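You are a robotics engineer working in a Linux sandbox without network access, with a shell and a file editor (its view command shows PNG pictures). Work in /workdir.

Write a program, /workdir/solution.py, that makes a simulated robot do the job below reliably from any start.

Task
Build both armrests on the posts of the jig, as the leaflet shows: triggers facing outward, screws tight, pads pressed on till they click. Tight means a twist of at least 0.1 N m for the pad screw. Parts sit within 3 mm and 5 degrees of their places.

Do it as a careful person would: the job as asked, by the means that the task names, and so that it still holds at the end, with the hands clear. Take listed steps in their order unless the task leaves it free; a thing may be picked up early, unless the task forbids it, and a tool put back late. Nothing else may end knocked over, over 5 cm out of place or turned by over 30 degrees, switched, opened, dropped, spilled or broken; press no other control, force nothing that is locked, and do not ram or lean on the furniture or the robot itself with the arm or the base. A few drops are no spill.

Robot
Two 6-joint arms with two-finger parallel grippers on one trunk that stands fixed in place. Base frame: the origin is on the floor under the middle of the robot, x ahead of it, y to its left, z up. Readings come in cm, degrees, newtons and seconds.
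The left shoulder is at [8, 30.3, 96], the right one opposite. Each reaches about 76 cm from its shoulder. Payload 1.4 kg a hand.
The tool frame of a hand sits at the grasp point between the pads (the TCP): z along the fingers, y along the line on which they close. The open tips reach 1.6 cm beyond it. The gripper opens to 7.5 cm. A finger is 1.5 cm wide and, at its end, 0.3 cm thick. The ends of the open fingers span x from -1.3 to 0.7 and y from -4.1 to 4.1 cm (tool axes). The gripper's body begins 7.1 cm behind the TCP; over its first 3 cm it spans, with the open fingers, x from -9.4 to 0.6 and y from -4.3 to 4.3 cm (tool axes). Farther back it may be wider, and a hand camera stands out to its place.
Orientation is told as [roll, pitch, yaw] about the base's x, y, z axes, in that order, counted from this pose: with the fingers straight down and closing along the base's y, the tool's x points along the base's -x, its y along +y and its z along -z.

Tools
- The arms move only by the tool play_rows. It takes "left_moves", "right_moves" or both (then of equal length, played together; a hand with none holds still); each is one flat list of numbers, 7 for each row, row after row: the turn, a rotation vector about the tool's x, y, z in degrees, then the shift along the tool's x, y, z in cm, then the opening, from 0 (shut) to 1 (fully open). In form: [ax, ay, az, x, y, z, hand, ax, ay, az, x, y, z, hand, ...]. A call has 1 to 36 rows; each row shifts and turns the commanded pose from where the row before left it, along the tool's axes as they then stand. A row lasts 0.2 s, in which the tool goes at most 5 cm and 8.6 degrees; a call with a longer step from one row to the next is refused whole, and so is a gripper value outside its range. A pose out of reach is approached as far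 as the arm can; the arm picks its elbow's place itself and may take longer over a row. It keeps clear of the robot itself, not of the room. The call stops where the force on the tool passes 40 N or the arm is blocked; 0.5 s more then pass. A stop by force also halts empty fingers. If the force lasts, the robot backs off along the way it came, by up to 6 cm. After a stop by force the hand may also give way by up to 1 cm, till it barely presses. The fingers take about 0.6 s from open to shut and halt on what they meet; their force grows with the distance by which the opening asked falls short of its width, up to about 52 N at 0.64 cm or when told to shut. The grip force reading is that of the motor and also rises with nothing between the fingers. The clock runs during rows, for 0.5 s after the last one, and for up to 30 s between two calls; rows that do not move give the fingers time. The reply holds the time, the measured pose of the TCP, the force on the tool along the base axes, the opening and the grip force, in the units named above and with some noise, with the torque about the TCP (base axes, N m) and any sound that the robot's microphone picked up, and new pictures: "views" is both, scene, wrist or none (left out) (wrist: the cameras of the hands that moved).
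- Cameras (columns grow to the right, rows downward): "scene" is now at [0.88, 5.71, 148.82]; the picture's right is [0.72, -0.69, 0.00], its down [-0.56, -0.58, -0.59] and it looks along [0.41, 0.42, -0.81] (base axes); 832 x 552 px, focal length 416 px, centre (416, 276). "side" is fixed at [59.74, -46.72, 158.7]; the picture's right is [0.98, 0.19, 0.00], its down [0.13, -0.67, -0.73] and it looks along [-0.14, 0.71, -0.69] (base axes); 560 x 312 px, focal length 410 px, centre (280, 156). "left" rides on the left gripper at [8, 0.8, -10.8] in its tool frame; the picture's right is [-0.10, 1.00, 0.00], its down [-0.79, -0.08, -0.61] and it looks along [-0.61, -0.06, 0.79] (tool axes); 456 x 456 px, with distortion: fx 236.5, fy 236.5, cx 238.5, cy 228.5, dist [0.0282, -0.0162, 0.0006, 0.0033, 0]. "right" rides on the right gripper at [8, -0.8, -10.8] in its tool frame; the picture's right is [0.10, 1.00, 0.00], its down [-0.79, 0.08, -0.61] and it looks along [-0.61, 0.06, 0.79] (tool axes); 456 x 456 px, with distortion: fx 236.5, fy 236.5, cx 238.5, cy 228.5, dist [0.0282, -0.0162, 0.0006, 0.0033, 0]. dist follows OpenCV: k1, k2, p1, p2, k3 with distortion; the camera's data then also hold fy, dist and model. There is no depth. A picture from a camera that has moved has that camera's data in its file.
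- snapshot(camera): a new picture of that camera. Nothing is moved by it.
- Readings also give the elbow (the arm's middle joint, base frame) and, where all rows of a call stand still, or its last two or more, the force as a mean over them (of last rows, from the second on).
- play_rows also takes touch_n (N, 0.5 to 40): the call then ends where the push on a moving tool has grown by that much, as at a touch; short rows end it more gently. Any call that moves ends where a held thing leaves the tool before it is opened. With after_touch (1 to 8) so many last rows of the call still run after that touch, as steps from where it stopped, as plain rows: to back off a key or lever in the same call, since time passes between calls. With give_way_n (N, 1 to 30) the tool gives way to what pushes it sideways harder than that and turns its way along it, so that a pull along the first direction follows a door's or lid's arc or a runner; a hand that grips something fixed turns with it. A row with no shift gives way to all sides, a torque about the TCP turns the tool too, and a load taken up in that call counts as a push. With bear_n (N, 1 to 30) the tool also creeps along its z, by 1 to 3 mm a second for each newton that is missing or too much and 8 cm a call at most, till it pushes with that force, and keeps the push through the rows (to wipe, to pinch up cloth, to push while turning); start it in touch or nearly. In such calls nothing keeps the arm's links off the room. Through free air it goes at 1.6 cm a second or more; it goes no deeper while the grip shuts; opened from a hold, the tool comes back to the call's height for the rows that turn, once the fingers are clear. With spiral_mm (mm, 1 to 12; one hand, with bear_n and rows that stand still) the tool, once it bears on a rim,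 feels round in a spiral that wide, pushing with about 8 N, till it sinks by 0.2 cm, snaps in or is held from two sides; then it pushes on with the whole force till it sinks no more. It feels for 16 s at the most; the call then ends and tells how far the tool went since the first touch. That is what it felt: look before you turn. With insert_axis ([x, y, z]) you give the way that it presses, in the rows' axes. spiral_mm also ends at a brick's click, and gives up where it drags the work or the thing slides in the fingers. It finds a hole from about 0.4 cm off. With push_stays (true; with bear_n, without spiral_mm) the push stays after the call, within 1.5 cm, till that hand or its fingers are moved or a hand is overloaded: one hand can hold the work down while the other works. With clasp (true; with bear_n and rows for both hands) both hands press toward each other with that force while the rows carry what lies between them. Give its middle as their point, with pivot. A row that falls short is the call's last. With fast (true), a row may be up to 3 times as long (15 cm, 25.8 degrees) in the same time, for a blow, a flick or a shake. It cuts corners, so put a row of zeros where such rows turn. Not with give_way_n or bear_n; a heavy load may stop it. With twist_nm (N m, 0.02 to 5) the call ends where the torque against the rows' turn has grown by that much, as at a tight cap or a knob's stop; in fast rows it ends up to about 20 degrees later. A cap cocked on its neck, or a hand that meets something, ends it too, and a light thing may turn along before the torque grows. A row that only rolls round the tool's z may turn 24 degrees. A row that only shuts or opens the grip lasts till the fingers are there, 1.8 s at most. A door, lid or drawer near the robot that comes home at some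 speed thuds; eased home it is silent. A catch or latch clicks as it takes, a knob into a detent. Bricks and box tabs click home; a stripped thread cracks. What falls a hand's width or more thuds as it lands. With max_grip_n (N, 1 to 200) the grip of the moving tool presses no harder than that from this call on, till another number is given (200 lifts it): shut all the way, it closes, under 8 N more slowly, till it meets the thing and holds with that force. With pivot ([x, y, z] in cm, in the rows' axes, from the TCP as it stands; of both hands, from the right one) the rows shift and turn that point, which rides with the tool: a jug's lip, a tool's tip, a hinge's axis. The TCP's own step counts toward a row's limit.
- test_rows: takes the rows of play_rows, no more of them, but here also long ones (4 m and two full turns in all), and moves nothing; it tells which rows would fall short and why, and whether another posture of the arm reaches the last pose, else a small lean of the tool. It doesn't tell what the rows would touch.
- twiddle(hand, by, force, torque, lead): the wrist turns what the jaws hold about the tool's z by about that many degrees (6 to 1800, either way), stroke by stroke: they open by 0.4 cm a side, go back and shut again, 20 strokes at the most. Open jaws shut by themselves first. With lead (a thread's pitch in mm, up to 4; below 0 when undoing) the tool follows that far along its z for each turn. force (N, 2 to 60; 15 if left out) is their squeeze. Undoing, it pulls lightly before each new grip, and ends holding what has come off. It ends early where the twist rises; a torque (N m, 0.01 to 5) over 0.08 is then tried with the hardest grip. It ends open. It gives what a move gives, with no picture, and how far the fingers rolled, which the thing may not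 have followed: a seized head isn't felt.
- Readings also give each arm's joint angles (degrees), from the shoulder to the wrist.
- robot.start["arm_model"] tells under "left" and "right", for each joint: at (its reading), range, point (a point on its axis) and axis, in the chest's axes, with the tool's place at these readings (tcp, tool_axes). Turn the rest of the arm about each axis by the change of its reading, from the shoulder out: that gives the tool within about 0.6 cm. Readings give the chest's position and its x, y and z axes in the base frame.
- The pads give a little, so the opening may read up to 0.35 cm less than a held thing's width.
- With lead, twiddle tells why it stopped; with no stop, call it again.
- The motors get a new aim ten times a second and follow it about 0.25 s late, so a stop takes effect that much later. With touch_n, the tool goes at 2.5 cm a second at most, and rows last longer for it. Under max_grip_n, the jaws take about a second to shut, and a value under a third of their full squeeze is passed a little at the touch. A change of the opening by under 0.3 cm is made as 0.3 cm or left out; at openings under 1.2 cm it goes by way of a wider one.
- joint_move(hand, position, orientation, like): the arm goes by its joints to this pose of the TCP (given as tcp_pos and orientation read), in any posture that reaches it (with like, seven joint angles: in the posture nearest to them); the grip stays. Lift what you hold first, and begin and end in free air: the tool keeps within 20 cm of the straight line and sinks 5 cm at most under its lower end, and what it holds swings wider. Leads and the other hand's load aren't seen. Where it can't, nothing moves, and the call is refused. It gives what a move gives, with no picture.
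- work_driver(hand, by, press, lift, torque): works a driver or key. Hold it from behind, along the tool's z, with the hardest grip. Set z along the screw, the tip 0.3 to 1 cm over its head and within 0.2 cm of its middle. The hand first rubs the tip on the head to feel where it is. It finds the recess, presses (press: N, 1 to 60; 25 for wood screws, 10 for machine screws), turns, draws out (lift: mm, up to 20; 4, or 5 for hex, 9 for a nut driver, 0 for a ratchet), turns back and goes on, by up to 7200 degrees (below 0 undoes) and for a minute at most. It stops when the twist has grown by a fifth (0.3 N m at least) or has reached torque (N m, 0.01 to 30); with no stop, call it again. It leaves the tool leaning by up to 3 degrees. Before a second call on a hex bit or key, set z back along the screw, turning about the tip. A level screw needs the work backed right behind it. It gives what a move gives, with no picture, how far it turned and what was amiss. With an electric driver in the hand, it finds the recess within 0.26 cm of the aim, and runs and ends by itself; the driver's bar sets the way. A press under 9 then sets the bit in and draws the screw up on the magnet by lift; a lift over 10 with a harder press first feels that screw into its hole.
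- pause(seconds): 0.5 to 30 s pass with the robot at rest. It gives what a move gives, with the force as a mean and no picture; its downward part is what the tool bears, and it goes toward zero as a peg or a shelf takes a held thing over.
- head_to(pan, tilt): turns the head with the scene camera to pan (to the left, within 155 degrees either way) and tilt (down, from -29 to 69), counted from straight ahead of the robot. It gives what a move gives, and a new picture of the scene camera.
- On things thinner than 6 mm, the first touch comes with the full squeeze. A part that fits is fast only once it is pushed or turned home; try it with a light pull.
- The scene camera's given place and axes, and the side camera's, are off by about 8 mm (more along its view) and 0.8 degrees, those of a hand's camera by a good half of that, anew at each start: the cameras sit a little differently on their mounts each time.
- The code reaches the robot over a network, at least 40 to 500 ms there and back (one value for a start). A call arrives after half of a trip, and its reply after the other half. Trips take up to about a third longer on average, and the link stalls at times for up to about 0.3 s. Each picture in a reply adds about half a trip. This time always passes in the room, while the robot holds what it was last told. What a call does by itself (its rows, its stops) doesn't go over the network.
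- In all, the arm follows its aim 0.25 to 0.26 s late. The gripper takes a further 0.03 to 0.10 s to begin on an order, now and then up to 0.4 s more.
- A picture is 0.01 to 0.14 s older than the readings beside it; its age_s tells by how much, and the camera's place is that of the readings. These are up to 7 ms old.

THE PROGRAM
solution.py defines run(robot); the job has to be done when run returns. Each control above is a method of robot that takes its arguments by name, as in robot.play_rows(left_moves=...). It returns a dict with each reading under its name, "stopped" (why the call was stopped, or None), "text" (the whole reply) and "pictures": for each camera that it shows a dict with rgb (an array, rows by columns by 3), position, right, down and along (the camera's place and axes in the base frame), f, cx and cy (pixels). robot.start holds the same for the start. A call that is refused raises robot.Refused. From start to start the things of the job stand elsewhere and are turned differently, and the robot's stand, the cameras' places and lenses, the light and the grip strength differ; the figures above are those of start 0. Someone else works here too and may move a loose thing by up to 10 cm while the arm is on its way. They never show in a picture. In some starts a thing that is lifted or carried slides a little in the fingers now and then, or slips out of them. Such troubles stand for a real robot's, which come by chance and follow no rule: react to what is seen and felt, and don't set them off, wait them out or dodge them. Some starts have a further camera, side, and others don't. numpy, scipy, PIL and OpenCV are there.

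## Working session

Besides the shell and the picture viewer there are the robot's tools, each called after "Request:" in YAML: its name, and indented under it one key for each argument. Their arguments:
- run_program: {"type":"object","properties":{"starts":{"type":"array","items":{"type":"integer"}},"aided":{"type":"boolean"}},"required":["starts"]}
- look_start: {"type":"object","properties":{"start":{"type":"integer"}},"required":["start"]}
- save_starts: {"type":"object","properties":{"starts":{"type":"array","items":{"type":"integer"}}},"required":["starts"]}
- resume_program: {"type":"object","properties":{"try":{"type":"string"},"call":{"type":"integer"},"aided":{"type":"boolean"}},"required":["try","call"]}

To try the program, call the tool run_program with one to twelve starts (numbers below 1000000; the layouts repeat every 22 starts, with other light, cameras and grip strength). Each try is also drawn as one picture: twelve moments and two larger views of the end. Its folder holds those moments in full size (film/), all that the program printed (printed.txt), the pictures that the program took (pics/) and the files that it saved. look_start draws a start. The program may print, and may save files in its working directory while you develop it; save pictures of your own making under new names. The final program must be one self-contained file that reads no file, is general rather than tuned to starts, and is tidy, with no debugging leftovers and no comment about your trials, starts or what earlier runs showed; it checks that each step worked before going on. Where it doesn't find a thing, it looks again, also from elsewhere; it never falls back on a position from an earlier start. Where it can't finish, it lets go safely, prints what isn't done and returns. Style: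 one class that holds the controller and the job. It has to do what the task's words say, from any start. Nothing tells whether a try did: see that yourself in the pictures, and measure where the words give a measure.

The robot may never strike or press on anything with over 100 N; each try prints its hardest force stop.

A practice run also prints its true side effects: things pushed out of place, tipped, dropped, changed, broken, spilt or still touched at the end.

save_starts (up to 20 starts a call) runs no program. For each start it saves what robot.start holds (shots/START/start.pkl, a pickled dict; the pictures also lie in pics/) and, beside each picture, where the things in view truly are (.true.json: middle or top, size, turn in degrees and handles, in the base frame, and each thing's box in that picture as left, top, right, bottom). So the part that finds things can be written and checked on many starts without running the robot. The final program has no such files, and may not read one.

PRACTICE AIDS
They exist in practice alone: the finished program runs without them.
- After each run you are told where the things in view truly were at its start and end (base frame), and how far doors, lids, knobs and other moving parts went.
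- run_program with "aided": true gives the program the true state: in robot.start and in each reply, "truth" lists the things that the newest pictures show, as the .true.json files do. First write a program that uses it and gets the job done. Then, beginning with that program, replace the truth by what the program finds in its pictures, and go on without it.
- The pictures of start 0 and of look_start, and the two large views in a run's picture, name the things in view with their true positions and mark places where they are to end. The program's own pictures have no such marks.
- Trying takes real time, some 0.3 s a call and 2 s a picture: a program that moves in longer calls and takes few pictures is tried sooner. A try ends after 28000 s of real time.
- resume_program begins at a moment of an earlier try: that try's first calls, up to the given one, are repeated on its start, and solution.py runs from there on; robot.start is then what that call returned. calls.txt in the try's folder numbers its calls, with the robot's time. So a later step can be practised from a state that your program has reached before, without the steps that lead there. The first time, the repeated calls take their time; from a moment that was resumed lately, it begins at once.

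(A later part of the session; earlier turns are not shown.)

View /workdir/v/a.png

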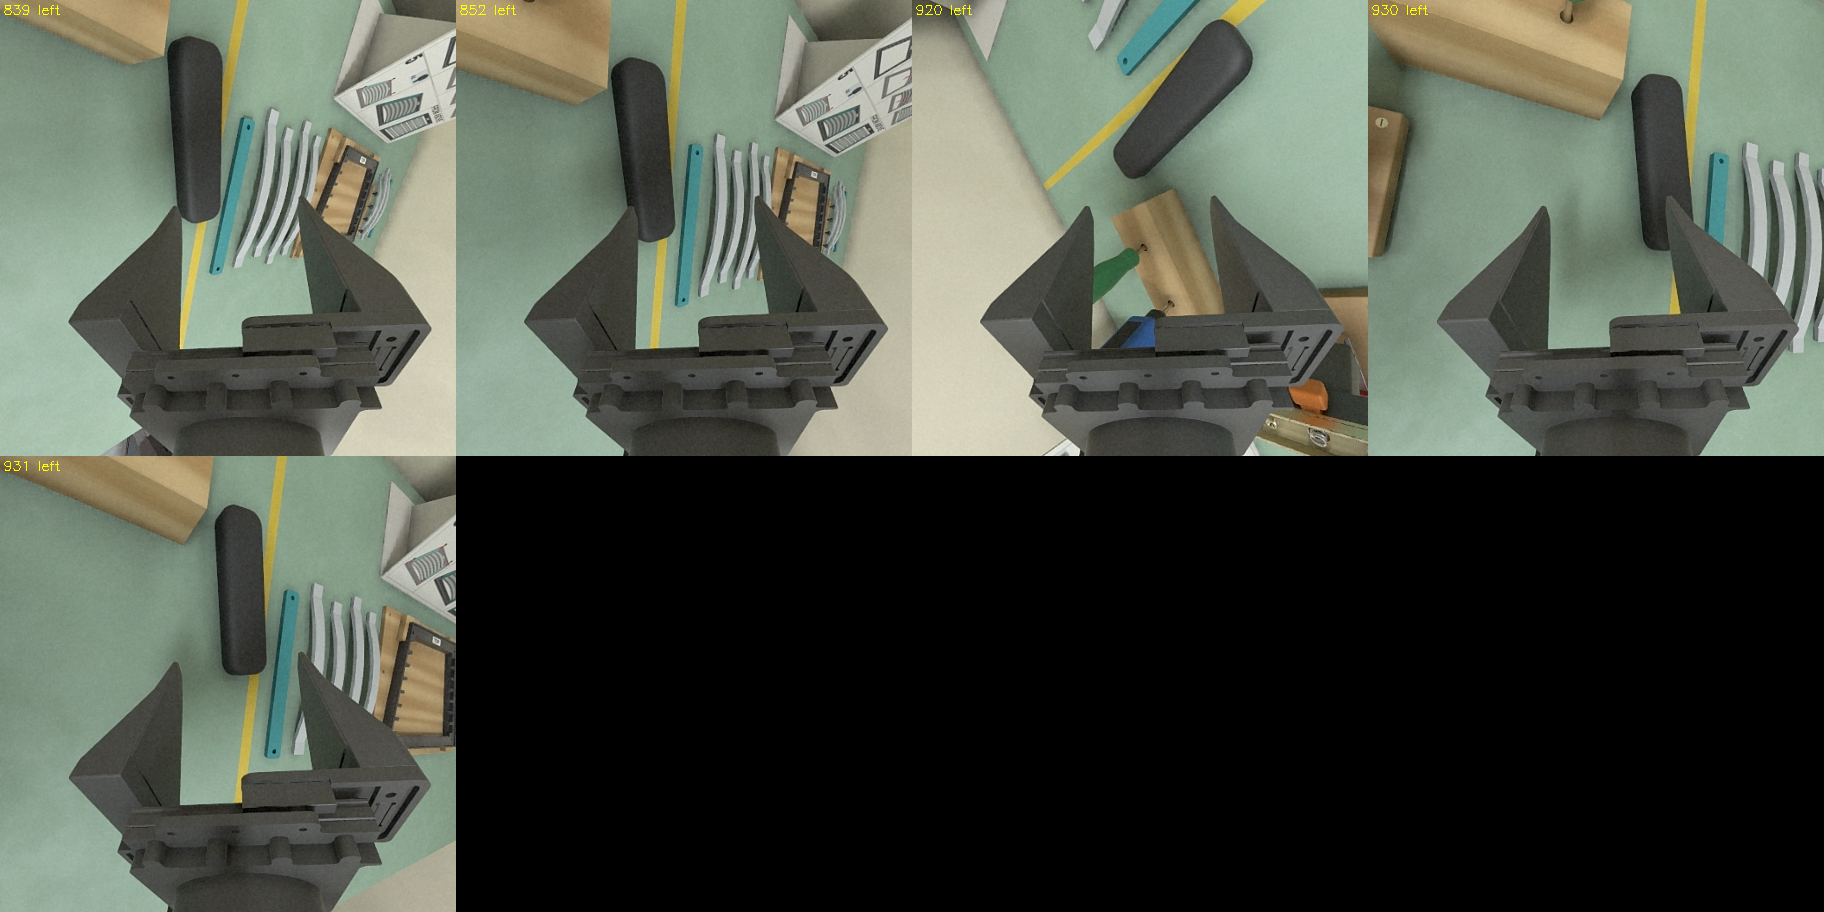

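```bash
cd /workdir && python3 t_s.py 069_66 pad | cut -c1-120; python3 t_s.py 069_66 spring | cut -c1-120;  python3 t_s.py 069_66 plate | cut -c1-120
```

```text
0 at [14.4, 65.3, 75.4] y147.0 t0
0 at [79.4, 14.6, 75.4] y148.0 t0
421 TROUBLE the plate is not in the fingers
839 RAKE pad left [75 3.85 76] [-2.98 6.33 -0.00] [23 88 34 -1.67 85 -98] [80 16] 129.70
850 at [80.1, 15.9, 75.4] y147.0 t0
859 MOVE pad [14 66] left 0.44 (1, 'pad') False [-73 41 99 36 89 -17] [-19 37 77 62 92 25]
901 INSERTED pad 0.94 [0.12 0.18]
920 RAKE pad left [75 5.49 76] [-2.76 6.43 0.00] [21 87 34 1.29 82 -102] [81 18] 127.69
931 RAKE pad left [75 5.63 76] [-0.30 3.99 0.00] [22 87 34 1.35 85 -102] [81 18] 137.87
943 RAKE pad left [75 5.52 75] [-0.27 3.99 -0.00] [21 89 34 -1.19 81 -98] [81 18] 137.42
954 at [80.6, 17.3, 75.4] y145.0 t0
955 RAKE pad left [75 7.02 75] [-2.58 6.51 0.01] [19 87 34 2.68 79 -99] [81 19] 126.17
969 RAKE pad left [75 7.16 75] [-2.39 6.58 0.00] [20 87 35 5.02 82 -101] [81 19] 124.45
980 RAKE pad left [74 8.53 75] [-4.52 12 0.00] [27 92 30 4.01 139 111] [81 18] 141.43
994 RAKE pad left [72 9.09 75] [-1.20 3.82 -0.00] [25 86 35 8.92 107 -83] [81 17] 140.14
1005 RAKE pad left [72 9.32 75] [-1.12 3.84 0.00] [26 86 35 13 108 -101] [81 17] 138.98
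1020 RAKE pad left [72 9.63 75] [-1.48 6.84 0.00] [26 85 42 -2.25 112 -77] [81 16] 134.94
1032 RAKE pad left [72 9.04 75] [-1.39 3.75 -0.00] [25 85 37 5.06 107 -79] [80 17] 142.96
1043 RAKE pad left [73 9.14 75] [-3.51 9.36 -0.00] [26 87 35 5.69 110 -88] [80 17] 143.25
0 at [38.7, 48.8, 74.9] y171.0 t0
0 at [41.4, 15.6, 74.9] y41.0 t0
259 MOVE spring [41 16] left 1.38 (1, 'spring') False [22 42 97 33 91 4.17] [-17 34 83 55 90 -2.61]
318 at [43.5, 42.0, 85.8] y73.0 t0
319 INSERTED spring 0.75 [0.08 0.44]
319 INSERTED spring 0.75 [0.08 0.44]
319 INSERTED spring 0.75 [0.08 0.44]
322 INSERTED spring 0.76 [0.06 0.14]
325 MOVE spring [38 49] left 2.10 (-1, 'spring') False [-43 55 82 56 70 57] [12 47 69 62 114 -95]
367 at [53.3, 32.2, 85.8] y-35.0 t0
368 INSERTED spring 1.00 [0.07 0.11]
421 TROUBLE the plate is not in the fingers
0 at [36.1, 60.2, 74.5] y-79.0 t0
0 at [64.1, 21.6, 74.5] y52.0 t0
369 MOVE plate [36 60] left 1.80 (1, 'plate') False [-44 43 98 18 77 -31] [-16 25 98 36 101 26]
405 INSERTED plate 0.94 [0.05 -0.01]
407 MOVE plate [64 21] left 6.59 None True [9.38 63 63 19 93 4.40] [31 40 110 -4.91 90 0.83]
421 TROUBLE the plate is not in the fingers
426 MOVE plate [64 21] left 6.38 None True [8.50 61 65 24 93 4.95] [31 37 113 0.24 90 0.90]
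444 at [45.9, 6.3, 74.5] y60.0 t0
444 MOVE plate [45 6.25] left 1.83 (-1, 'plate') False [31 42 101 13 90 0.68] [2.41 37 78 48 107 44]
476 INSERTED plate 0.93 [0.15 0.00]
```

```bash
cd /workdir && for d in runs/068_*; do tail -1 $d/notes.txt | cut -c1-80; done; grep CHECKPOINT runs/069_start64/notes.txt | cut -c1-70 | awk 'NR%3==0'; uptime; awk '$1>=139 && $1<=183' runs/069_start64/notes.txt | grep -v settle | cut -c1-200
```

```text
968 END t=2987 real=3765 cpu=388
1038 END t=4586 real=4351 cpu=728
1016 END t=2813 real=3884 cpu=545
820 END t=1984 real=2917 cpu=200
926 END t=3506 real=3907 cpu=468
882 END t=2379 real=3252 cpu=336
878 END t=2292 real=3084 cpu=257
831 END t=2404 real=3111 cpu=246
1075 END t=4231 real=4501 cpu=461
1391 END t=3041 real=4502 cpu=337
910 END t=3738 real=4509 cpu=644
415 CHECKPOINT 0415 t=2132 real=2335
42 CHECKPOINT inventory t=196 real=126
89 CHECKPOINT 0089 t=331 real=237
181 CHECKPOINT 0181 t=572 real=431
264 CHECKPOINT 0264 t=794 real=614
361 CHECKPOINT 0361 t=1050 real=835
422 CHECKPOINT 0422 t=1239 real=1019
534 CHECKPOINT 0534 t=1519 real=1315
743 CHECKPOINT 0743 t=1987 real=2022
794 CHECKPOINT 0794 t=2121 real=2167
 15:57:32 up 18:52,  0 users,  load average: 0.03, 0.03, 0.21
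143 measured [122 0.84 39 0.85 28 0.82 0.00 0.00] [-0.00 0.00 0.01 0.25 -0.00 -0.01] [0.01 -0.01 -0.01 -0.04 -0.01 -0.13] [-0.01 0.00 0.00 -0.01 -0.04 -0.01] [0.87 0.91 0.93 0.90]
143 hover [-0.01 -0.05 2.04] [0.27 0.18 -0.04]
144   probe 0.75 0.41 0 [0.33 -0.09] 0.91
144 probed [-0.10 0.10 1.62] [0.00 0.00]
148 measured [122 0.85 52 0.71 33 0.73 12 0.92] [0.03 -0.01 -0.05 0.40 -0.41 0.30] [0.01 0.01 0.00 0.01 -0.00 0.03] [0.03 -0.06 0.02 0.04 -0.12 -0.06] [0.86 0.94 0.93 0.88]
153 measured [123 0.85 52 0.71 33 0.64 12 0.92] [0.01 -0.00 -0.02 0.12 0.03 0.03] [-0.03 0.04 -0.02 -0.01 0.03 0.09] [0.01 -0.02 0.02 0.02 0.02 -0.07] [0.86 0.97 0.94 0.89]
153 hover [0.05 -0.01 2.08] [-0.23 0.41 -0.14]
154   probe 0.79 0.33 0 [0.21 -0.01] 0.92
155   probe 0.79 0.48 0 [0.01 -0.01] 1.10
156   probe 0.79 0.73 0.20 [0.04 -0.03] 1.10
156 probed [-0.02 0.09 1.36] [0.00 0.00]
157   probe 0.21 0.16 0 [0.02 -0.12] 1.10
157 down [0.04 0.07 1.20]
161 inspected [113 0.94 74 0.86] [0.01 -0.00 0.03 0.79 0.56 -0.60]
161 INSERTED trigger 0.91 [0.03 0.05]
161   truth col(55.6 -1.0 81.7 y90 t0) col(55.6 -15.0 81.7 y-90 t0) tri(55.6 0.3 85.1 y89 t0)
161 CHECKPOINT 0161 t=509 real=397
163 stock [45 4.96] [('tri', 45, 5, 0.75)]
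163 MOVE trigger [45 5.12] right 4.57 (-1, 'trigger') False [44 74 35 69 118 86] [14 38 81 34 98 15]
168 pre-grasp [0.91] [0.39 0.21 0.01] [0.06 -0.02 0.10 0.05 0.02 -0.03]
181 gripped [0.29 -0.13 0.55 1.06 0.18 -0.35] 4.80 27.50
181 TROUBLE a straight move is out of reach
181   truth col(55.6 -1.0 81.7 y90 t0) col(55.6 -15.0 81.7 y-90 t0) tri(55.6 0.3 85.1 y89 t0)
181 CHECKPOINT 0181 t=572 real=431
182 SLOW right [39 4.90 80] [37 5.34 80] [30 7.04 79]
```

```bash
cd /workdir && awk '$1>=259 && $1<=324' runs/069_start66/notes.txt | grep -v "settle\|probe " | cut -c1-190; awk '$1>=407 && $1<=424' runs/069_start66/notes.txt | grep -v "settle\|probe " | cut -c1-190
```

```text
259 stock [41 16] [('scr', 47, 16, 0.6), ('spr', 41, 16, 0.73)]
259 MOVE spring [41 16] left 1.38 (1, 'spring') False [22 42 97 33 91 4.17] [-17 34 83 55 90 -2.61]
260 pre-grasp [0.79 0.79] [0.01 0.04 -0.00] [-0.00 -0.00 -0.02 0.02 0.01 -0.00]
265 gripped [-0.06 -0.02 -0.00 -0.33 0.58 -0.02] 1.08 20.90
266 SLOW left [42 42 94] [43 42 89]
271 measured [15 0.93 14 0.79 16 0.94 49 0.55] [0.03 0.03 0.01 0.39 0.84 0.10] [0.05 -0.01 0.05 0.34 0.10 0.11] [0.07 0.01 0.12 -0.26 -0.13 0.02] [0.95 1.00 0.93 0.90 0.88 0.84]
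276 measured [15 1.00 15 0.67 16 0.94 49 0.57] [0.02 0.02 0.04 0.04 1.03 0.02] [-0.02 0.06 0.02 -0.10 0.01 -0.07] [0.02 0.01 0.01 -0.05 0.01 0.03] [0.93 1.00 0.92 0.86 0.88 0.82]
276 hover [0.02 -0.11 1.35] [-0.03 -0.02 0.05]
282 measured [15 0.87 15 0.53 16 0.94 49 0.51] [0.04 0.02 0.03 0.36 1.37 0.12] [-0.01 -0.02 -0.01 0.09 -0.00 -0.08] [0.01 -0.01 -0.01 0.02 -0.04 -0.01] [0.93 1.00 0.88 0.88 0.90 0.84]
282 hover [-0.01 -0.01 1.43] [0.29 0.41 0.27]
288 measured [15 0.93 14 0.64 16 0.94 49 0.27] [0.00 0.03 0.04 0.22 0.64 0.06] [0.00 -0.00 0.00 0.01 0.10 0.04] [-0.00 0.01 -0.00 0.00 0.05 -0.01] [0.94 1.00 0.92 0.88 0.89 0.89]
288 hover [-0.05 -0.04 1.38] [-0.29 -0.26 -0.16]
290 probed [0.06 0.10 0.97] [0.00 0.00]
292 measured [15 0.93 15 0.87 16 0.94 47 0.40] [-0.03 0.03 0.09 0.37 0.71 0.23] [-0.00 -0.04 -0.01 -0.03 -0.10 0.03] [0.01 -0.00 -0.00 0.02 -0.01 0.03] [0.93 1.00 0.93 0.87 0.88 0.85]
293 rubbed [0.05 0.14 1.03] [0.00 0.00] [0.08 0.11 1.03]
295 measured [15 0.93 15 0.87 16 0.94 47 0.38] [-0.04 0.04 0.08 0.43 0.29 0.23] [0.00 -0.03 0.00 0.03 0.09 0.01] [0.01 0.01 -0.01 -0.01 0.09 -0.01] [0.93 1.00 0.91 0.88 0.88 0.83]
296 rubbed [0.06 0.12 1.02] [0.00 0.00] [0.05 0.11 0.99]
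301 measured [14 1.00 15 0.73 15 1.00 49 0.31] [-0.07 0.04 0.10 -0.04 -1.32 -0.06] [-0.03 -0.01 -0.00 0.03 0.02 0.05] [0.01 -0.01 0.00 -0.02 0.03 -0.01] [0.93 1.00 0.91 0.88 0.86 0.85]
301 hover [-0.06 -0.09 1.40] [-1.36 -1.99 -0.51]
307 measured [15 0.87 15 0.60 16 0.94 49 0.39] [0.04 0.01 0.01 0.09 0.75 0.05] [0.03 0.08 -0.01 -0.08 -0.06 0.01] [0.00 0.02 0.00 0.03 -0.02 -0.00] [0.94 1.00 0.89 0.89 0.87 0.82]
307 hover [0.04 -0.11 1.37] [0.88 0.79 0.04]
310 measured [15 0.93 16 0.75 16 0.94 49 0.63] [-0.02 0.03 0.07 0.18 -0.14 0.07] [0.00 -0.03 0.01 0.07 -0.03 -0.00] [0.01 -0.00 -0.00 -0.04 -0.02 0.03] [0.94 1.00 0.89 0.89 0.87 0.83]
310 hover [-0.02 -0.01 1.41] [0.17 0.13 -0.01]
313 measured [15 1.00 15 0.73 16 0.94 49 0.57] [-0.06 0.03 0.11 -0.07 -0.73 0.02] [0.01 0.02 -0.01 -0.05 0.03 0.03] [-0.01 0.00 0.00 0.02 0.02 -0.01] [0.95 1.00 0.87 0.89 0.86 0.82]
313 hover [-0.05 -0.05 1.35] [-0.48 -0.38 -0.17]
314 probed [0.02 0.05 0.73] [0.00 0.00]
315 down [0.03 0.06 0.64]
319 inspected [14 0.79 14 0.71] [-0.09 0.01 0.44 -0.87 -0.37 0.05]
319 INSERTED spring 0.75 [0.08 0.44]
319 inspected [14 0.79 15 0.67] [-0.04 -0.02 -0.16 -0.03 -1.61 -0.26]
319 INSERTED spring 0.75 [0.08 0.44]
319 inspected [14 0.79 15 0.60] [-0.03 -0.03 -0.24 0.62 0.31 -0.07]
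319 INSERTED spring 0.75 [0.08 0.44]
322 inspected [9.00 1.00 12 0.58] [-0.07 0.01 0.14 -0.84 -1.25 -0.28]
322 INSERTED spring 0.76 [0.06 0.14]
322   truth col(43.5 42.1 81.7 y135 t0) tri(42.6 43.0 85.1 y135 t0) col(53.4 32.2 81.7 y-44 t0) tri(54.4 31.3 85.1 y-44 t0) spr(43.5 42.0 85.8 y73 t0)
322 CHECKPOINT 0322 t=1003 real=806
407 stock [64 22] [('pla', 64, 21, 0.71), ('scr', 55, 20, 0.57)]
407 clutter 0.09 -1.30 False
407 MOVE plate [64 21] left 6.59 None True [9.38 63 63 19 93 4.40] [31 40 110 -4.91 90 0.83]
411 pre-grasp [0.89] [-0.00 -0.17 0.03] [0.14 0.01 0.20 -0.67 0.15 0.46]
420 gripped [0.04 0.04 0.09 0.13 -0.01 -0.05] 0.00 14.40
421 TROUBLE the plate is not in the fingers
421   truth col(43.5 42.1 81.7 y135 t0) tri(42.6 43.0 85.1 y135 t0) pla(43.5 42.1 86.4 y-45 t0) col(53.5 32.2 81.7 y-45 t0) tri(54.4 31.2 85.1 y-45 t0) spr(43.5 42.1 85.8 y74 t0)
421 CHECKPOINT 0421 t=1271 real=1045
423 stock [45 34] [('pad', 79, 14, 0.31), ('pla', 64, 21, 0.6), ('scr', 28, 13, 0.59), ('scr', 55, 20, 0.57), ('scr', 25, 31, 0.62), ('scr', 47, 16, 0.6), ('spr', 20, 71, 0.35), ('spr', 20, 
423   truth col(43.5 42.1 81.7 y135 t0) tri(42.6 43.0 85.1 y135 t0) pla(43.5 42.1 86.4 y-45 t0) col(53.5 32.2 81.7 y-45 t0) tri(54.4 31.2 85.1 y-45 t0) spr(43.5 42.1 85.8 y74 t0)
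423 CHECKPOINT 0423 t=1283 real=1060
```

```bash
cd /workdir && cat > full.py <<'EOF'
from devb import *
import json
def experiment(D):
    def far(): return max(D.loose('pad'),key=lambda t:t.pose[0,3])
    def stroke(tag,local,turn,length,force,steep):
        v,t=D.look_at(far());arm=D.arms['left']
        end=np.sign(from_shoulder(apply(t.pose,[0,-10,0]))-from_shoulder(apply(t.pose,[0,10,0])))
        spot=apply(t.pose,np.multiply(local,[end,end,1]));way=length*(t.pose@rot(Z,turn))[:3,0]*end
        things=D.things;D.things=[x for x in things if x is not t or local[2]<2]
        found=[D.poke(arm,t,spot,way) for _ in range(8)];D.things=things
        found=[f for f in found if f[0]>0.03]
        if not found: D.note('XT',tag,'no pose');return
        tool=min(found,key=lambda f:steep*f[1][2,2])[1];push=(FINGER_ENDS,[0,0,-force])
        D.note('XRAKE',tag,apply(tool,FINGER_ENDS),way,inverse(arm,tool))
        D.jaws(arm,0,20);D.travel(arm,shift(z=3)@tool);D.line(arm,shift(z=.8)@tool)
        D.settle(arm,shift(z=.6)@tool,FINGER_ENDS,-.3,.3,.15,4);D.line(arm,tool,learn=0,push=push)
        D.note('XAT',np.round(apply(D.tool(arm),FINGER_ENDS)-spot,2),D.reply['left_wrist_force']);D.tell('pad',np.array([76,14]),'left')
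        for k in (1,2,3):
            D.line(arm,shift(*way*k/3)@tool,step=.4,learn=0,push=push)
            D.note('XAT',np.round(apply(D.tool(arm),FINGER_ENDS)-spot,2),D.reply['left_wrist_force']);D.tell('pad',np.array([76,14]),'left')
        D.line(arm,shift(*way+[0,0,4])@tool,learn=0);t.distance=np.inf
    for a in (('top3',[-.8,8.3,2.72],0,4,3,1),('top8',[-.8,8.3,2.72],0,4,8,1),('top2',[0,8.3,2.72],0,3,1.5,-1),('low',[-2.2,11,.1],-45,7,1.5,1),('low2',[-2.6,10.6,.1],-35,7,1.5,1)):
        try: D.free_hands();stroke(*a)
        except Trouble as e: D.note('XT',e)
def run(robot):
    state=None
    if robot.start['time_s']>1:
        state=json.load(open('/workdir/resume.json'))
        if isinstance(state,list): state=min(state,key=lambda f:abs(pickle.load(open(f,'rb')).get('when',0)-robot.start['time_s']))
    D=Dev(robot,state)
    try:
        if json.load(open('/workdir/dev.json')).get('exp') and any(t['name']=='arm pad' and t['centre'][0]>78 for t in robot.start.get('truth',[])):
            if not state: D.set_up();D.survey();D.locate('pad',2);D.checkpoint('pads')
            experiment(D)
        else: D.build()
        D.note('DONE' if not D.to_do() else 'GAVEUP')
    except Halt: D.note('HALTED')
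    except Exception: D.note('FAILED',traceback.format_exc()[-700:])
    finally: D.save()
EOF
echo '{"real":6500,"troubles":8,"exp":1}' > dev.json; cp -r src src_v9; python3 -c "import full"
```

```text
(no output)
```

Request:
run_program:
  starts: [88,65,67,68,69,70,71,72,73,74,75,76]
  aided: true

```text
start 88: the program ran to its end; ended at 424 s after 104 calls; force stops 0; side effects: none; picture: runs/070_start88/film.png
truly, at the start (base frame, cm): arm column middle [53.2, 47.9, 78.2], turned 48.0 degrees; height trigger middle [26.8, 25.3, 74.8], turned 42.0 degrees; trigger spring middle [38.7, 48.8, 74.9], turned 171.0 degrees; pad plate middle [36.1, 60.2, 74.5], turned -79.0 degrees; arm column middle [47.5, 9.8, 78.2], turned -137.0 degrees; height trigger middle [32.9, 18.8, 74.8], turned -41.0 degrees; trigger spring middle [41.4, 15.6, 74.9], turned 41.0 degrees; pad plate middle [64.1, 21.6, 74.5], turned 52.0 degrees; pad screw middle [26.5, 30.7, 74.4], turned -60.0 degrees; arm pad middle [14.4, 65.3, 75.4], turned 147.0 degrees; pad screw middle [47.1, 15.9, 74.4], turned -155.0 degrees; pad screw middle [60.9, 37.3, 74.4], turned -163.0 degrees; arm pad middle [79.4, 14.6, 75.4], turned 148.0 degrees; leaflet middle [56.3, 68.4, 87.3], turned -46.0 degrees; electric cross screwdriver middle [69.8, 36.2, 89.9], turned -45.0 degrees
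truly, at the end (base frame, cm): arm column middle [53.2, 47.9, 78.2], turned 48.0 degrees; height trigger middle [26.8, 25.3, 74.8], turned 42.0 degrees; pad plate middle [36.1, 60.2, 74.5], turned -79.0 degrees; arm column middle [47.5, 9.8, 78.2], turned -137.0 degrees; height trigger middle [32.9, 18.8, 74.8], turned -41.0 degrees; trigger spring middle [41.4, 15.6, 74.9], turned 41.0 degrees; pad plate middle [64.1, 21.6, 74.5], turned 52.0 degrees; arm pad middle [14.4, 65.3, 75.4], turned 147.0 degrees; arm pad middle [81.5, 18.3, 75.4], turned 141.0 degrees; edge strip middle [80.0, 3.6, 74.4], turned -45.0 degrees; back slat middle [84.6, 1.1, 75.4], turned 45.0 degrees; cross screwdriver middle [75.8, 30.2, 84.1], turned -45.0 degrees; back slat middle [88.1, -2.4, 75.4], turned 45.0 degrees; electric cross screwdriver middle [69.8, 36.2, 89.9], turned -45.0 degrees; back slat middle [91.6, -5.9, 75.4], turned 45.0 degrees; back slat middle [95.2, -9.5, 75.4], turned 45.0 degrees
truly, parts that move: way bar (green end pushed in: it drives in; red: o slides from -5 (shut) to 5 (open) mm: 5 at the start, 5 to 5 on the way, 5 at the end; electric cross screwdriver shaft turns from 0 (shut) to 360 (open) degrees: 0 at the start, 0 to 0 on the way, 0 at the end

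start 65: the program ran to its end; ended at 4839 s after 914 calls; force stops 0; side effects: none; picture: runs/070_start65/film.png
truly, at the start (base frame, cm): arm column middle [32.5, 24.0, 78.2], turned 176.0 degrees; height trigger middle [40.8, 31.3, 74.8], turned -73.0 degrees; trigger spring middle [50.9, 33.9, 74.9], turned 138.0 degrees; pad plate middle [49.3, 42.0, 74.5], turned -87.0 degrees; arm column middle [58.8, -3.2, 78.2], turned -113.0 degrees; height trigger middle [35.0, 9.9, 74.8], turned -79.0 degrees; trigger spring middle [50.5, -2.1, 74.9], turned -106.0 degrees; pad plate middle [36.6, -17.3, 74.5], turned -168.0 degrees; pad screw middle [28.9, 35.7, 74.4], turned 45.0 degrees; pad screw middle [65.4, 16.9, 74.4], turned 120.0 degrees; arm pad middle [39.7, 60.0, 75.4], turned -169.0 degrees; pad screw middle [63.7, 20.2, 74.4], turned -100.0 degrees; pad screw middle [47.2, -8.5, 74.4], turned 124.0 degrees; arm pad middle [60.7, -21.3, 75.4], turned -78.0 degrees; back slat middle [55.6, -39.0, 75.4], turned 0.0 degrees; back slat middle [55.6, -44.0, 75.4], turned 0.0 degrees
truly, at the end (base frame, cm): arm column middle [55.6, 10.0, 81.7], turned -90.0 degrees; height trigger middle [40.8, 31.3, 74.8], turned -73.0 degrees; trigger spring middle [50.9, 33.9, 74.9], turned 138.0 degrees; pad plate middle [49.3, 42.0, 74.5], turned -87.0 degrees; arm column middle [55.6, 24.0, 81.7], turned 91.0 degrees; height trigger middle [35.0, 9.9, 74.8], turned -79.0 degrees; trigger spring middle [50.5, -2.1, 74.9], turned -106.0 degrees; pad plate middle [36.6, -17.3, 74.5], turned -168.0 degrees; pad screw middle [28.9, 35.7, 74.4], turned 45.0 degrees; pad screw middle [27.4, 5.8, 74.4], turned 52.0 degrees; arm pad middle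 [39.7, 60.0, 75.4], turned -169.0 degrees; pad screw middle [47.2, -8.5, 74.4], turned 124.0 degrees; arm pad middle [60.7, -21.3, 75.4], turned -78.0 degrees; way bar (green end pushed in: it drives in; red: o middle [69.5, 1.2, 84.8], slid to 0.5 (shut -0.5, open 0.5); electric cross screwdriver middle [70.0, 1.2, 89.9], turned -90.0 degrees; cross screwdriver middle [70.0, -7.3, 84.1], turned -90.0 degrees
truly, parts that move: way bar (green end pushed in: it drives in; red: o slides from -5 (shut) to 5 (open) mm: 5 at the start, 5 to 5 on the way, 5 at the end; electric cross screwdriver shaft turns from 0 (shut) to 360 (open) degrees: 0 at the start, 0 to 0 on the way, 0 at the end
Setback while trying to mount a column: the left hand is held up
Setback while trying to find the parts: the column is not in the fingers
Setback while trying to find the parts: the left arm was stopped: stopped in row 7 (left hand): the arm was blocked (hand on something outside); the commanded pose is now the measured one
Setback while trying to mount a column: no column was found
Setback while trying to mount a column: no column was found
Setback while trying to mount a column: no column was found
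Setback while trying to mount a column: no column was found
Setback while trying to mount a column: no column was found
Setback while trying to mount a column: no column was found

start 67: the program ran to its end; ended at 2351 s after 817 calls; force stops 0; side effects: none; picture: runs/070_start67/film.png
truly, at the start (base frame, cm): arm column middle [64.3, 12.9, 78.2], turned -157.0 degrees; height trigger middle [50.9, 15.8, 74.8], turned 174.0 degrees; trigger spring middle [35.8, -6.5, 74.9], turned 57.0 degrees; pad plate middle [44.5, 26.0, 74.5], turned -63.0 degrees; arm column middle [32.7, -29.2, 78.2], turned 54.0 degrees; height trigger middle [35.0, 5.6, 74.8], turned 13.0 degrees; trigger spring middle [47.3, -16.8, 74.9], turned -21.0 degrees; pad plate middle [53.0, -24.6, 74.5], turned 108.0 degrees; pad screw middle [64.0, -23.2, 74.4], turned 13.0 degrees; pad screw middle [37.7, -15.6, 74.4], turned -73.0 degrees; arm pad middle [58.5, 40.8, 75.4], turned 92.0 degrees; pad screw middle [43.5, 13.0, 74.4], turned 89.0 degrees; pad screw middle [49.9, 11.4, 74.4], turned 55.0 degrees; arm pad middle [45.2, -41.6, 75.4], turned 79.0 degrees; short gas lift middle [36.6, 71.5, 84.1], turned -90.0 degrees; cross screwdriver middle [55.5, 70.2, 84.1], turned -90.0 degrees
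truly, at the end (base frame, cm): arm column middle [55.6, -10.0, 81.7], turned -90.0 degrees; height trigger middle [55.6, 5.3, 85.1], turned 89.0 degrees; pad plate middle [55.5, 4.0, 86.4], turned -88.0 degrees; arm column middle [55.6, 3.9, 81.7], turned 90.0 degrees; height trigger middle [55.6, -11.3, 85.1], turned -90.0 degrees; pad plate middle [55.5, -9.9, 86.4], turned 90.0 degrees; arm pad middle [55.5, 4.0, 87.3], turned 92.0 degrees; arm pad middle [55.5, -9.9, 87.3], turned 90.0 degrees
truly, parts that move: way bar (green end pushed in: it drives in; red: o slides from -5 (shut) to 5 (open) mm: 5 at the start, 5 to 5 on the way, 5 at the end; electric cross screwdriver shaft turns from 0 (shut) to 360 (open) degrees: 0 at the start, -9705.8 to 0.1 on the way, -9705.8 at the end
Setback while trying to mount a trigger: the trigger is no longer where it was

start 68: the program ran to its end; ended at 2269 s after 975 calls; force stops 0; side effects: none; picture: runs/070_start68/film.png
truly, at the start (base frame, cm): arm column middle [44.4, 17.4, 78.2], turned 140.0 degrees; height trigger middle [37.6, -0.9, 74.8], turned -13.0 degrees; trigger spring middle [65.1, 9.5, 74.9], turned -171.0 degrees; pad plate middle [58.0, 16.3, 74.5], turned -92.0 degrees; arm column middle [57.2, -18.1, 78.2], turned -64.0 degrees; height trigger middle [45.4, -21.4, 74.8], turned -50.0 degrees; trigger spring middle [31.7, -7.5, 74.9], turned -93.0 degrees; pad plate middle [38.2, -22.4, 74.5], turned 1.0 degrees; pad screw middle [47.4, -2.2, 74.4], turned 169.0 degrees; pad screw middle [40.1, 7.8, 74.4], turned 124.0 degrees; arm pad middle [49.1, 39.5, 75.4], turned -34.0 degrees; pad screw middle [36.7, -12.5, 74.4], turned 52.0 degrees; pad screw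 middle [57.4, -25.0, 74.4], turned -178.0 degrees; arm pad middle [49.4, -39.5, 75.4], turned -98.0 degrees; edge strip middle [54.1, -49.0, 74.4], turned -90.0 degrees; back slat middle [55.6, -54.0, 75.4], turned 0.0 degrees
truly, at the end (base frame, cm): arm column middle [55.6, 4.0, 81.7], turned 90.0 degrees; height trigger middle [55.6, 5.3, 85.1], turned 90.0 degrees; pad plate middle [55.7, 4.0, 86.4], turned -90.0 degrees; arm column middle [55.6, -10.0, 81.7], turned -90.0 degrees; height trigger middle [55.6, -11.3, 85.1], turned -90.0 degrees; pad plate middle [55.5, -9.9, 86.4], turned -90.0 degrees; arm pad middle [55.7, 4.0, 87.3], turned -90.0 degrees; arm pad middle [55.5, -9.9, 87.3], turned -90.0 degrees
truly, parts that move: electric cross screwdriver shaft turns from 0 (shut) to 360 (open) degrees: 0 at the start, -9597.2 to 0 on the way, -9597.2 at the end; way bar (green end pushed in: it drives in; red: o slides from -5 (shut) to 5 (open) mm: 5 at the start, 5 to 5 on the way, 5 at the end
Setback while trying to mount a trigger: the trigger is no longer where it was

start 69: the program ran to its end; ended at 2139 s after 763 calls; force stops 0; side effects: none; picture: runs/070_start69/film.png
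truly, at the start (base frame, cm): arm column middle [31.4, 30.0, 78.2], turned 99.0 degrees; height trigger middle [39.4, 49.8, 74.8], turned -102.0 degrees; trigger spring middle [41.3, 59.1, 74.9], turned 144.0 degrees; pad plate middle [60.1, 50.8, 74.5], turned -80.0 degrees; arm column middle [33.5, 17.2, 78.2], turned 141.0 degrees; height trigger middle [65.3, 23.6, 74.8], turned 51.0 degrees; trigger spring middle [29.6, 9.9, 74.9], turned -179.0 degrees; pad plate middle [43.0, 0.1, 74.5], turned -105.0 degrees; pad screw middle [34.9, 37.9, 74.4], turned -18.0 degrees; pad screw middle [45.7, 17.0, 74.4], turned 114.0 degrees; arm pad middle [55.6, 61.6, 75.4], turned -110.0 degrees; pad screw middle [37.9, 44.1, 74.4], turned 150.0 degrees; pad screw middle [58.6, 10.6, 74.4], turned 130.0 degrees; arm pad middle [43.6, -9.9, 75.4], turned -101.0 degrees; back slat middle [55.6, -29.0, 75.4], turned 0.0 degrees; back slat middle [55.6, -34.0, 75.4], turned 0.0 degrees
truly, at the end (base frame, cm): arm column middle [55.6, 20.0, 81.7], turned -90.0 degrees; height trigger middle [55.6, 18.6, 85.1], turned -90.0 degrees; pad plate middle [55.6, 20.0, 86.4], turned -90.0 degrees; arm column middle [55.6, 34.0, 81.7], turned 90.0 degrees; height trigger middle [55.6, 35.4, 85.1], turned 90.0 degrees; pad plate middle [55.6, 34.0, 86.4], turned -90.0 degrees; arm pad middle [55.6, 34.0, 87.3], turned -90.0 degrees; arm pad middle [55.6, 20.0, 87.3], turned -90.0 degrees
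truly, parts that move: way bar (green end pushed in: it drives in; red: o slides from -5 (shut) to 5 (open) mm: 5 at the start, 5 to 5 on the way, 5 at the end; electric cross screwdriver shaft turns from 0 (shut) to 360 (open) degrees: 0 at the start, -9734.4 to 0 on the way, -9734.2 at the end

start 70: the program ran to its end; ended at 2855 s after 971 calls; force stops 0; side effects: none; picture: runs/070_start70/film.png
truly, at the start (base frame, cm): arm column middle [58.1, 27.5, 78.2], turned 154.0 degrees; height trigger middle [36.6, 5.4, 74.8], turned 42.0 degrees; trigger spring middle [48.6, 27.9, 74.9], turned 7.0 degrees; pad plate middle [35.7, 20.1, 74.5], turned -159.0 degrees; arm column middle [62.6, -35.1, 78.2], turned 179.0 degrees; height trigger middle [46.5, 14.4, 74.8], turned 38.0 degrees; trigger spring middle [37.1, -11.1, 74.9], turned 28.0 degrees; pad plate middle [57.0, -25.0, 74.5], turned -92.0 degrees; pad screw middle [47.9, -20.2, 74.4], turned -49.0 degrees; arm pad middle [42.5, 46.0, 75.4], turned 128.0 degrees; pad screw middle [43.5, 20.3, 74.4], turned 167.0 degrees; pad screw middle [46.7, -9.3, 74.4], turned 114.0 degrees; arm pad middle [47.2, -35.7, 75.4], turned -102.0 degrees; electric cross screwdriver middle [75.0, -13.8, 89.9], turned -90.0 degrees
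truly, at the end (base frame, cm): arm column middle [60.6, 8.9, 81.7], turned 90.0 degrees; height trigger middle [60.5, -6.4, 85.1], turned -90.0 degrees; pad plate middle [60.5, 9.0, 86.4], turned -89.0 degrees; arm column middle [60.6, -5.0, 81.7], turned -90.0 degrees; height trigger middle [60.6, 10.3, 85.1], turned 90.0 degrees; trigger spring middle [60.5, -5.0, 85.8], turned 32.0 degrees; pad plate middle [60.4, -5.0, 86.4], turned -90.0 degrees; arm pad middle [60.5, 9.0, 87.3], turned 91.0 degrees; arm pad middle [60.4, -5.0, 87.3], turned -90.0 degrees
truly, parts that move: way bar (green end pushed in: it drives in; red: o slides from -5 (shut) to 5 (open) mm: 5 at the start, 5 to 5 on the way, 5 at the end; electric cross screwdriver shaft turns from 0 (shut) to 360 (open) degrees: 0 at the start, 0 to 0 on the way, 0 at the end
Setback while trying to mount a column: the column is no longer where it was

start 71: the program ran to its end; ended at 2039 s after 774 calls; force stops 0; side effects: none; picture: runs/070_start71/film.png
truly, at the start (base frame, cm): arm column middle [62.7, 13.8, 78.2], turned -138.0 degrees; height trigger middle [36.3, -14.2, 74.8], turned 18.0 degrees; trigger spring middle [51.9, 10.8, 74.9], turned -79.0 degrees; pad plate middle [57.0, 24.2, 74.5], turned -91.0 degrees; arm column middle [65.3, -2.9, 78.2], turned 135.0 degrees; height trigger middle [33.1, 9.5, 74.8], turned 13.0 degrees; trigger spring middle [35.9, -2.9, 74.9], turned 17.0 degrees; pad plate middle [42.1, -26.4, 74.5], turned -65.0 degrees; pad screw middle [44.3, 17.0, 74.4], turned -82.0 degrees; pad screw middle [56.4, -26.9, 74.4], turned -128.0 degrees; arm pad middle [44.7, 39.8, 75.4], turned -38.0 degrees; pad screw middle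 [49.8, -18.2, 74.4], turned 1.0 degrees; pad screw middle [46.5, -6.1, 74.4], turned -131.0 degrees; arm pad middle [63.1, -43.0, 75.4], turned -90.0 degrees; short gas lift middle [36.6, 71.5, 84.1], turned -90.0 degrees; edge strip middle [54.1, -49.0, 74.4], turned -90.0 degrees
truly, at the end (base frame, cm): arm column middle [55.6, -10.0, 81.7], turned -90.0 degrees; height trigger middle [55.6, -11.3, 85.1], turned -91.0 degrees; pad plate middle [55.5, 3.9, 86.4], turned -89.0 degrees; arm column middle [55.6, 4.0, 81.7], turned 90.0 degrees; height trigger middle [55.6, 5.3, 85.1], turned 90.0 degrees; trigger spring middle [55.7, -10.0, 85.8], turned 11.0 degrees; pad plate middle [55.8, -9.9, 86.4], turned -90.0 degrees; pad screw middle [59.2, -10.0, 85.7], turned -37.0 degrees; arm pad middle [55.5, 3.9, 87.3], turned -89.0 degrees; pad screw middle [52.0, -10.0, 85.7], turned -58.0 degrees; arm pad middle [55.8, -9.9, 87.3], turned -90.0 degrees
truly, parts that move: way bar (green end pushed in: it drives in; red: o slides from -5 (shut) to 5 (open) mm: 5 at the start, 5 to 5 on the way, 5 at the end; electric cross screwdriver shaft turns from 0 (shut) to 360 (open) degrees: 0 at the start, -9722.5 to 0.2 on the way, -9722.3 at the end

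start 72: the program ran to its end; ended at 3883 s after 1532 calls; force stops 0; side effects: ar drivers power is still touched; picture: runs/070_start72/film.png
truly, at the start (base frame, cm): arm column middle [35.5, 24.5, 78.2], turned 167.0 degrees; height trigger middle [39.1, 35.5, 74.8], turned 81.0 degrees; trigger spring middle [46.3, 16.9, 74.9], turned -45.0 degrees; pad plate middle [50.2, 33.0, 74.5], turned -87.0 degrees; arm column middle [58.3, -11.7, 78.2], turned 118.0 degrees; height trigger middle [35.1, 2.7, 74.8], turned 127.0 degrees; trigger spring middle [46.6, 12.5, 74.9], turned -155.0 degrees; pad plate middle [57.7, -20.0, 74.5], turned -88.0 degrees; pad screw middle [53.0, 30.0, 74.4], turned -96.0 degrees; pad screw middle [65.2, 6.2, 74.4], turned -87.0 degrees; arm pad middle [55.3, 49.2, 75.4], turned -12.0 degrees; pad screw middle [32.2, -3.9, 74.4], turned 156.0 degrees; pad screw middle [43.3, 23.3, 74.4], turned -52.0 degrees; arm pad middle [55.6, -32.0, 75.4], turned -93.0 degrees; edge strip middle [54.1, -39.0, 74.4], turned -90.0 degrees; back slat middle [55.6, -44.0, 75.4], turned 0.0 degrees
truly, at the end (base frame, cm): arm column middle [55.6, 14.0, 81.7], turned 89.0 degrees; height trigger middle [55.7, -1.3, 85.1], turned -89.0 degrees; trigger spring middle [52.8, -8.1, 74.6], turned -55.0 degrees; pad plate middle [55.5, 14.1, 86.4], turned -91.0 degrees; arm column middle [55.6, 0.0, 81.7], turned -89.0 degrees; height trigger middle [55.6, 15.3, 85.1], turned 89.0 degrees; trigger spring middle [55.6, 14.0, 85.8], turned 156.0 degrees; pad plate middle [64.1, -4.0, 75.3], turned -24.0 degrees; pad screw middle [70.5, -5.2, 81.4], turned -114.0 degrees; pad screw middle [52.0, 0.0, 86.3], turned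 -160.0 degrees; arm pad middle [55.3, 49.2, 75.4], turned -12.0 degrees; pad screw middle [59.2, 14.0, 85.7], turned -50.0 degrees; pad screw middle [52.0, 14.0, 85.7], turned -9.0 degrees; arm pad middle [55.6, -32.0, 75.4], turned -93.0 degrees; way bar (green end pushed in: it drives in; red: o middle [58.5, -0.2, 97.9], slid to 0.5 (shut -0.5, open 0.5); electric cross screwdriver middle [58.5, -0.1, 103.0], turned -49.0 degrees
truly, parts that move: way bar (green end pushed in: it drives in; red: o slides from -5 (shut) to 5 (open) mm: 5 at the start, 5 to 5 on the way, 5 at the end; electric cross screwdriver shaft turns from 0 (shut) to 360 (open) degrees: 0 at the start, -100238 to 0 on the way, -100238 at the end
Setback while trying to mount a column: the column is not in the fingers
Setback while trying to mount a column: the column is no longer where it was
Setback while trying to mount a column: the column is not in the fingers
Setback while trying to mount a column: the left hand is held up
Setback while trying to tighten the screws: a screw does not come tight
Setback while trying to tighten the screws: a screw does not come tight
Setback while trying to tighten the screws: a screw does not come tight
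Setback while trying to tighten the screws: a screw does not come tight
Setback while trying to tighten the screws: a screw does not come tight

start 73: the program ran to its end; ended at 2677 s after 919 calls; force stops 0; side effects: none; picture: runs/070_start73/film.png
truly, at the start (base frame, cm): arm column middle [45.8, 10.4, 78.2], turned -106.0 degrees; height trigger middle [33.4, 2.4, 74.8], turned -93.0 degrees; trigger spring middle [55.2, 11.0, 74.9], turned 106.0 degrees; pad plate middle [55.7, 19.2, 74.5], turned -86.0 degrees; arm column middle [48.7, -23.8, 78.2], turned -83.0 degrees; height trigger middle [29.5, -31.8, 74.8], turned -118.0 degrees; trigger spring middle [45.2, 0.8, 74.9], turned -39.0 degrees; pad plate middle [53.6, -32.7, 74.5], turned -88.0 degrees; pad screw middle [32.0, 25.4, 74.4], turned 139.0 degrees; pad screw middle [57.1, 18.0, 75.1], turned 52.0 degrees; arm pad middle [51.8, 36.2, 75.4], turned 32.0 degrees; pad screw middle [28.7, 10.5, 74.4], turned 135.0 degrees; arm pad middle [55.3, -44.9, 75.4], turned 92.0 degrees; edge strip middle [54.1, -54.0, 74.4], turned -90.0 degrees; back slat middle [55.6, -59.0, 75.4], turned 0.0 degrees; back slat middle [55.6, -64.0, 75.4], turned 0.0 degrees
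truly, at the end (base frame, cm): arm column middle [55.6, -15.0, 81.7], turned -90.0 degrees; height trigger middle [55.7, -16.3, 85.1], turned -90.0 degrees; pad plate middle [55.7, -1.1, 86.4], turned 90.0 degrees; arm column middle [55.6, -1.0, 81.7], turned 90.0 degrees; height trigger middle [55.7, 0.4, 85.1], turned 90.0 degrees; pad plate middle [55.8, -14.8, 86.4], turned -90.0 degrees; arm pad middle [55.7, -1.1, 87.3], turned -90.0 degrees; arm pad middle [55.8, -14.8, 87.3], turned 90.0 degrees
truly, parts that move: way bar (green end pushed in: it drives in; red: o slides from -5 (shut) to 5 (open) mm: 5 at the start, 5 to 5 on the way, 5 at the end; electric cross screwdriver shaft turns from 0 (shut) to 360 (open) degrees: 0 at the start, -9613.9 to 0 on the way, -9613.8 at the end
Setback while trying to mount a spring: the spring is no longer where it was

start 74: the program ran to its end; ended at 2010 s after 846 calls; force stops 0; side effects: none; picture: runs/070_start74/film.png
truly, at the start (base frame, cm): arm column middle [61.5, 14.3, 78.2], turned -82.0 degrees; height trigger middle [39.0, 16.9, 74.8], turned -23.0 degrees; trigger spring middle [47.3, -1.1, 74.9], turned 13.0 degrees; pad plate middle [57.9, 21.8, 74.5], turned -87.0 degrees; arm column middle [42.1, -23.2, 78.2], turned -10.0 degrees; height trigger middle [28.2, -13.4, 74.8], turned 84.0 degrees; trigger spring middle [30.5, -20.9, 74.9], turned -39.0 degrees; pad plate middle [55.9, -25.6, 74.5], turned -97.0 degrees; pad screw middle [46.1, 16.1, 74.4], turned 157.0 degrees; pad screw middle [53.8, 15.6, 74.4], turned 154.0 degrees; arm pad middle [38.0, 29.9, 75.4], turned -58.0 degrees; pad screw middle [35.7, 9.8, 74.4], turned 95.0 degrees; pad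 screw middle [31.0, -3.3, 74.4], turned 87.0 degrees; arm pad middle [48.5, -41.8, 75.4], turned -92.0 degrees
truly, at the end (base frame, cm): arm column middle [55.6, -10.0, 81.7], turned -90.0 degrees; height trigger middle [55.6, -11.3, 85.1], turned -90.0 degrees; pad plate middle [55.6, 4.1, 86.4], turned -91.0 degrees; arm column middle [55.6, 3.9, 81.7], turned 90.0 degrees; height trigger middle [55.6, 5.3, 85.1], turned 90.0 degrees; pad plate middle [55.5, -10.0, 86.4], turned -88.0 degrees; arm pad middle [55.6, 4.1, 87.3], turned -91.0 degrees; arm pad middle [55.5, -10.0, 87.3], turned -88.0 degrees
truly, parts that move: way bar (green end pushed in: it drives in; red: o slides from -5 (shut) to 5 (open) mm: 5 at the start, 5 to 5 on the way, 5 at the end; electric cross screwdriver shaft turns from 0 (shut) to 360 (open) degrees: 0 at the start, -9552.8 to 0.3 on the way, -9552.6 at the end
Setback while trying to mount a column: the column is no longer where it was

start 75: the program ran to its end; ended at 2621 s after 940 calls; force stops 0; side effects: none; picture: runs/070_start75/film.png
truly, at the start (base frame, cm): arm column middle [70.9, -0.5, 78.2], turned -41.0 degrees; height trigger middle [36.9, 3.6, 74.8], turned 39.0 degrees; trigger spring middle [58.3, 12.1, 74.9], turned -57.0 degrees; pad plate middle [48.7, 19.0, 74.5], turned -79.0 degrees; arm column middle [41.2, -24.3, 78.2], turned -21.0 degrees; height trigger middle [41.5, -6.8, 74.8], turned 42.0 degrees; trigger spring middle [53.8, -26.0, 74.9], turned -51.0 degrees; pad plate middle [56.6, -32.9, 74.5], turned -108.0 degrees; pad screw middle [69.7, 13.3, 74.4], turned -72.0 degrees; pad screw middle [47.1, 5.2, 74.4], turned 96.0 degrees; arm pad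 middle [47.8, 36.8, 75.4], turned 132.0 degrees; pad screw middle [56.9, -33.8, 74.5], turned 11.0 degrees; pad screw middle [49.8, 7.3, 74.4], turned 117.0 degrees; arm pad middle [46.7, -42.5, 75.4], turned 91.0 degrees
truly, at the end (base frame, cm): arm column middle [60.6, -1.0, 81.7], turned 90.0 degrees; height trigger middle [60.6, -16.3, 85.1], turned -90.0 degrees; pad plate middle [60.7, -1.1, 86.4], turned -90.0 degrees; arm column middle [60.6, -15.0, 81.7], turned -90.0 degrees; height trigger middle [60.6, 0.3, 85.1], turned 90.0 degrees; pad plate middle [60.7, -14.8, 86.4], turned -90.0 degrees; arm pad middle [60.7, -1.1, 87.3], turned 91.0 degrees; arm pad middle [60.7, -14.8, 87.3], turned 90.0 degrees
truly, parts that move: way bar (green end pushed in: it drives in; red: o slides from -5 (shut) to 5 (open) mm: 5 at the start, 5 to 5 on the way, 5 at the end; electric cross screwdriver shaft turns from 0 (shut) to 360 (open) degrees: 0 at the start, -9725.4 to 0.1 on the way, -9725.4 at the end
Setback while trying to mount a screw: the screw is not in the fingers

start 76: the program ran to its end; ended at 2390 s after 890 calls; force stops 0; side effects: none; picture: runs/070_start76/film.png
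truly, at the start (base frame, cm): arm column middle [43.3, 15.0, 78.2], turned -94.0 degrees; height trigger middle [24.2, 10.8, 74.8], turned 37.0 degrees; trigger spring middle [35.0, -10.2, 74.9], turned 34.0 degrees; pad plate middle [62.8, 21.9, 74.5], turned 91.0 degrees; arm column middle [66.1, -0.9, 78.2], turned 141.0 degrees; height trigger middle [35.3, -31.5, 74.8], turned -153.0 degrees; trigger spring middle [52.1, -28.6, 74.9], turned -121.0 degrees; pad plate middle [52.8, -19.8, 74.5], turned -96.0 degrees; pad screw middle [68.7, 8.6, 74.4], turned 41.0 degrees; pad screw middle [53.8, 17.3, 74.4], turned 104.0 degrees; arm pad middle [57.2, 38.6, 75.4], turned 39.0 degrees; pad screw middle [44.2, 24.4, 74.4], turned 46.0 degrees; pad screw middle [48.5, -13.7, 74.4], turned -100.0 degrees; arm pad middle [48.2, -39.3, 75.4], turned -83.0 degrees; short gas lift middle [36.6, 71.5, 84.1], turned -90.0 degrees; edge strip middle [54.1, -49.0, 74.4], turned -90.0 degrees
truly, at the end (base frame, cm): arm column middle [55.6, -10.0, 81.7], turned -90.0 degrees; height trigger middle [55.6, -11.3, 85.1], turned -90.0 degrees; pad plate middle [55.5, 4.1, 86.4], turned 90.0 degrees; arm column middle [55.6, 4.0, 81.7], turned 90.0 degrees; height trigger middle [55.6, 5.3, 85.1], turned 90.0 degrees; pad plate middle [55.6, -9.9, 86.4], turned -90.0 degrees; arm pad middle [55.5, 4.1, 87.3], turned 90.0 degrees; arm pad middle [55.6, -9.9, 87.3], turned -90.0 degrees
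truly, parts that move: way bar (green end pushed in: it drives in; red: o slides from -5 (shut) to 5 (open) mm: 5 at the start, 5 to 5 on the way, 5 at the end; electric cross screwdriver shaft turns from 0 (shut) to 360 (open) degrees: 0 at the start, -9705.2 to 0 on the way, -9705.2 at the end
Setback while trying to mount a column: a straight move is out of reach
Setback while trying to mount a column: a straight move is out of reach
Setback while trying to mount a column: the column is not in the fingers
Setback while trying to mount a plate: the plate is no longer where it was
```

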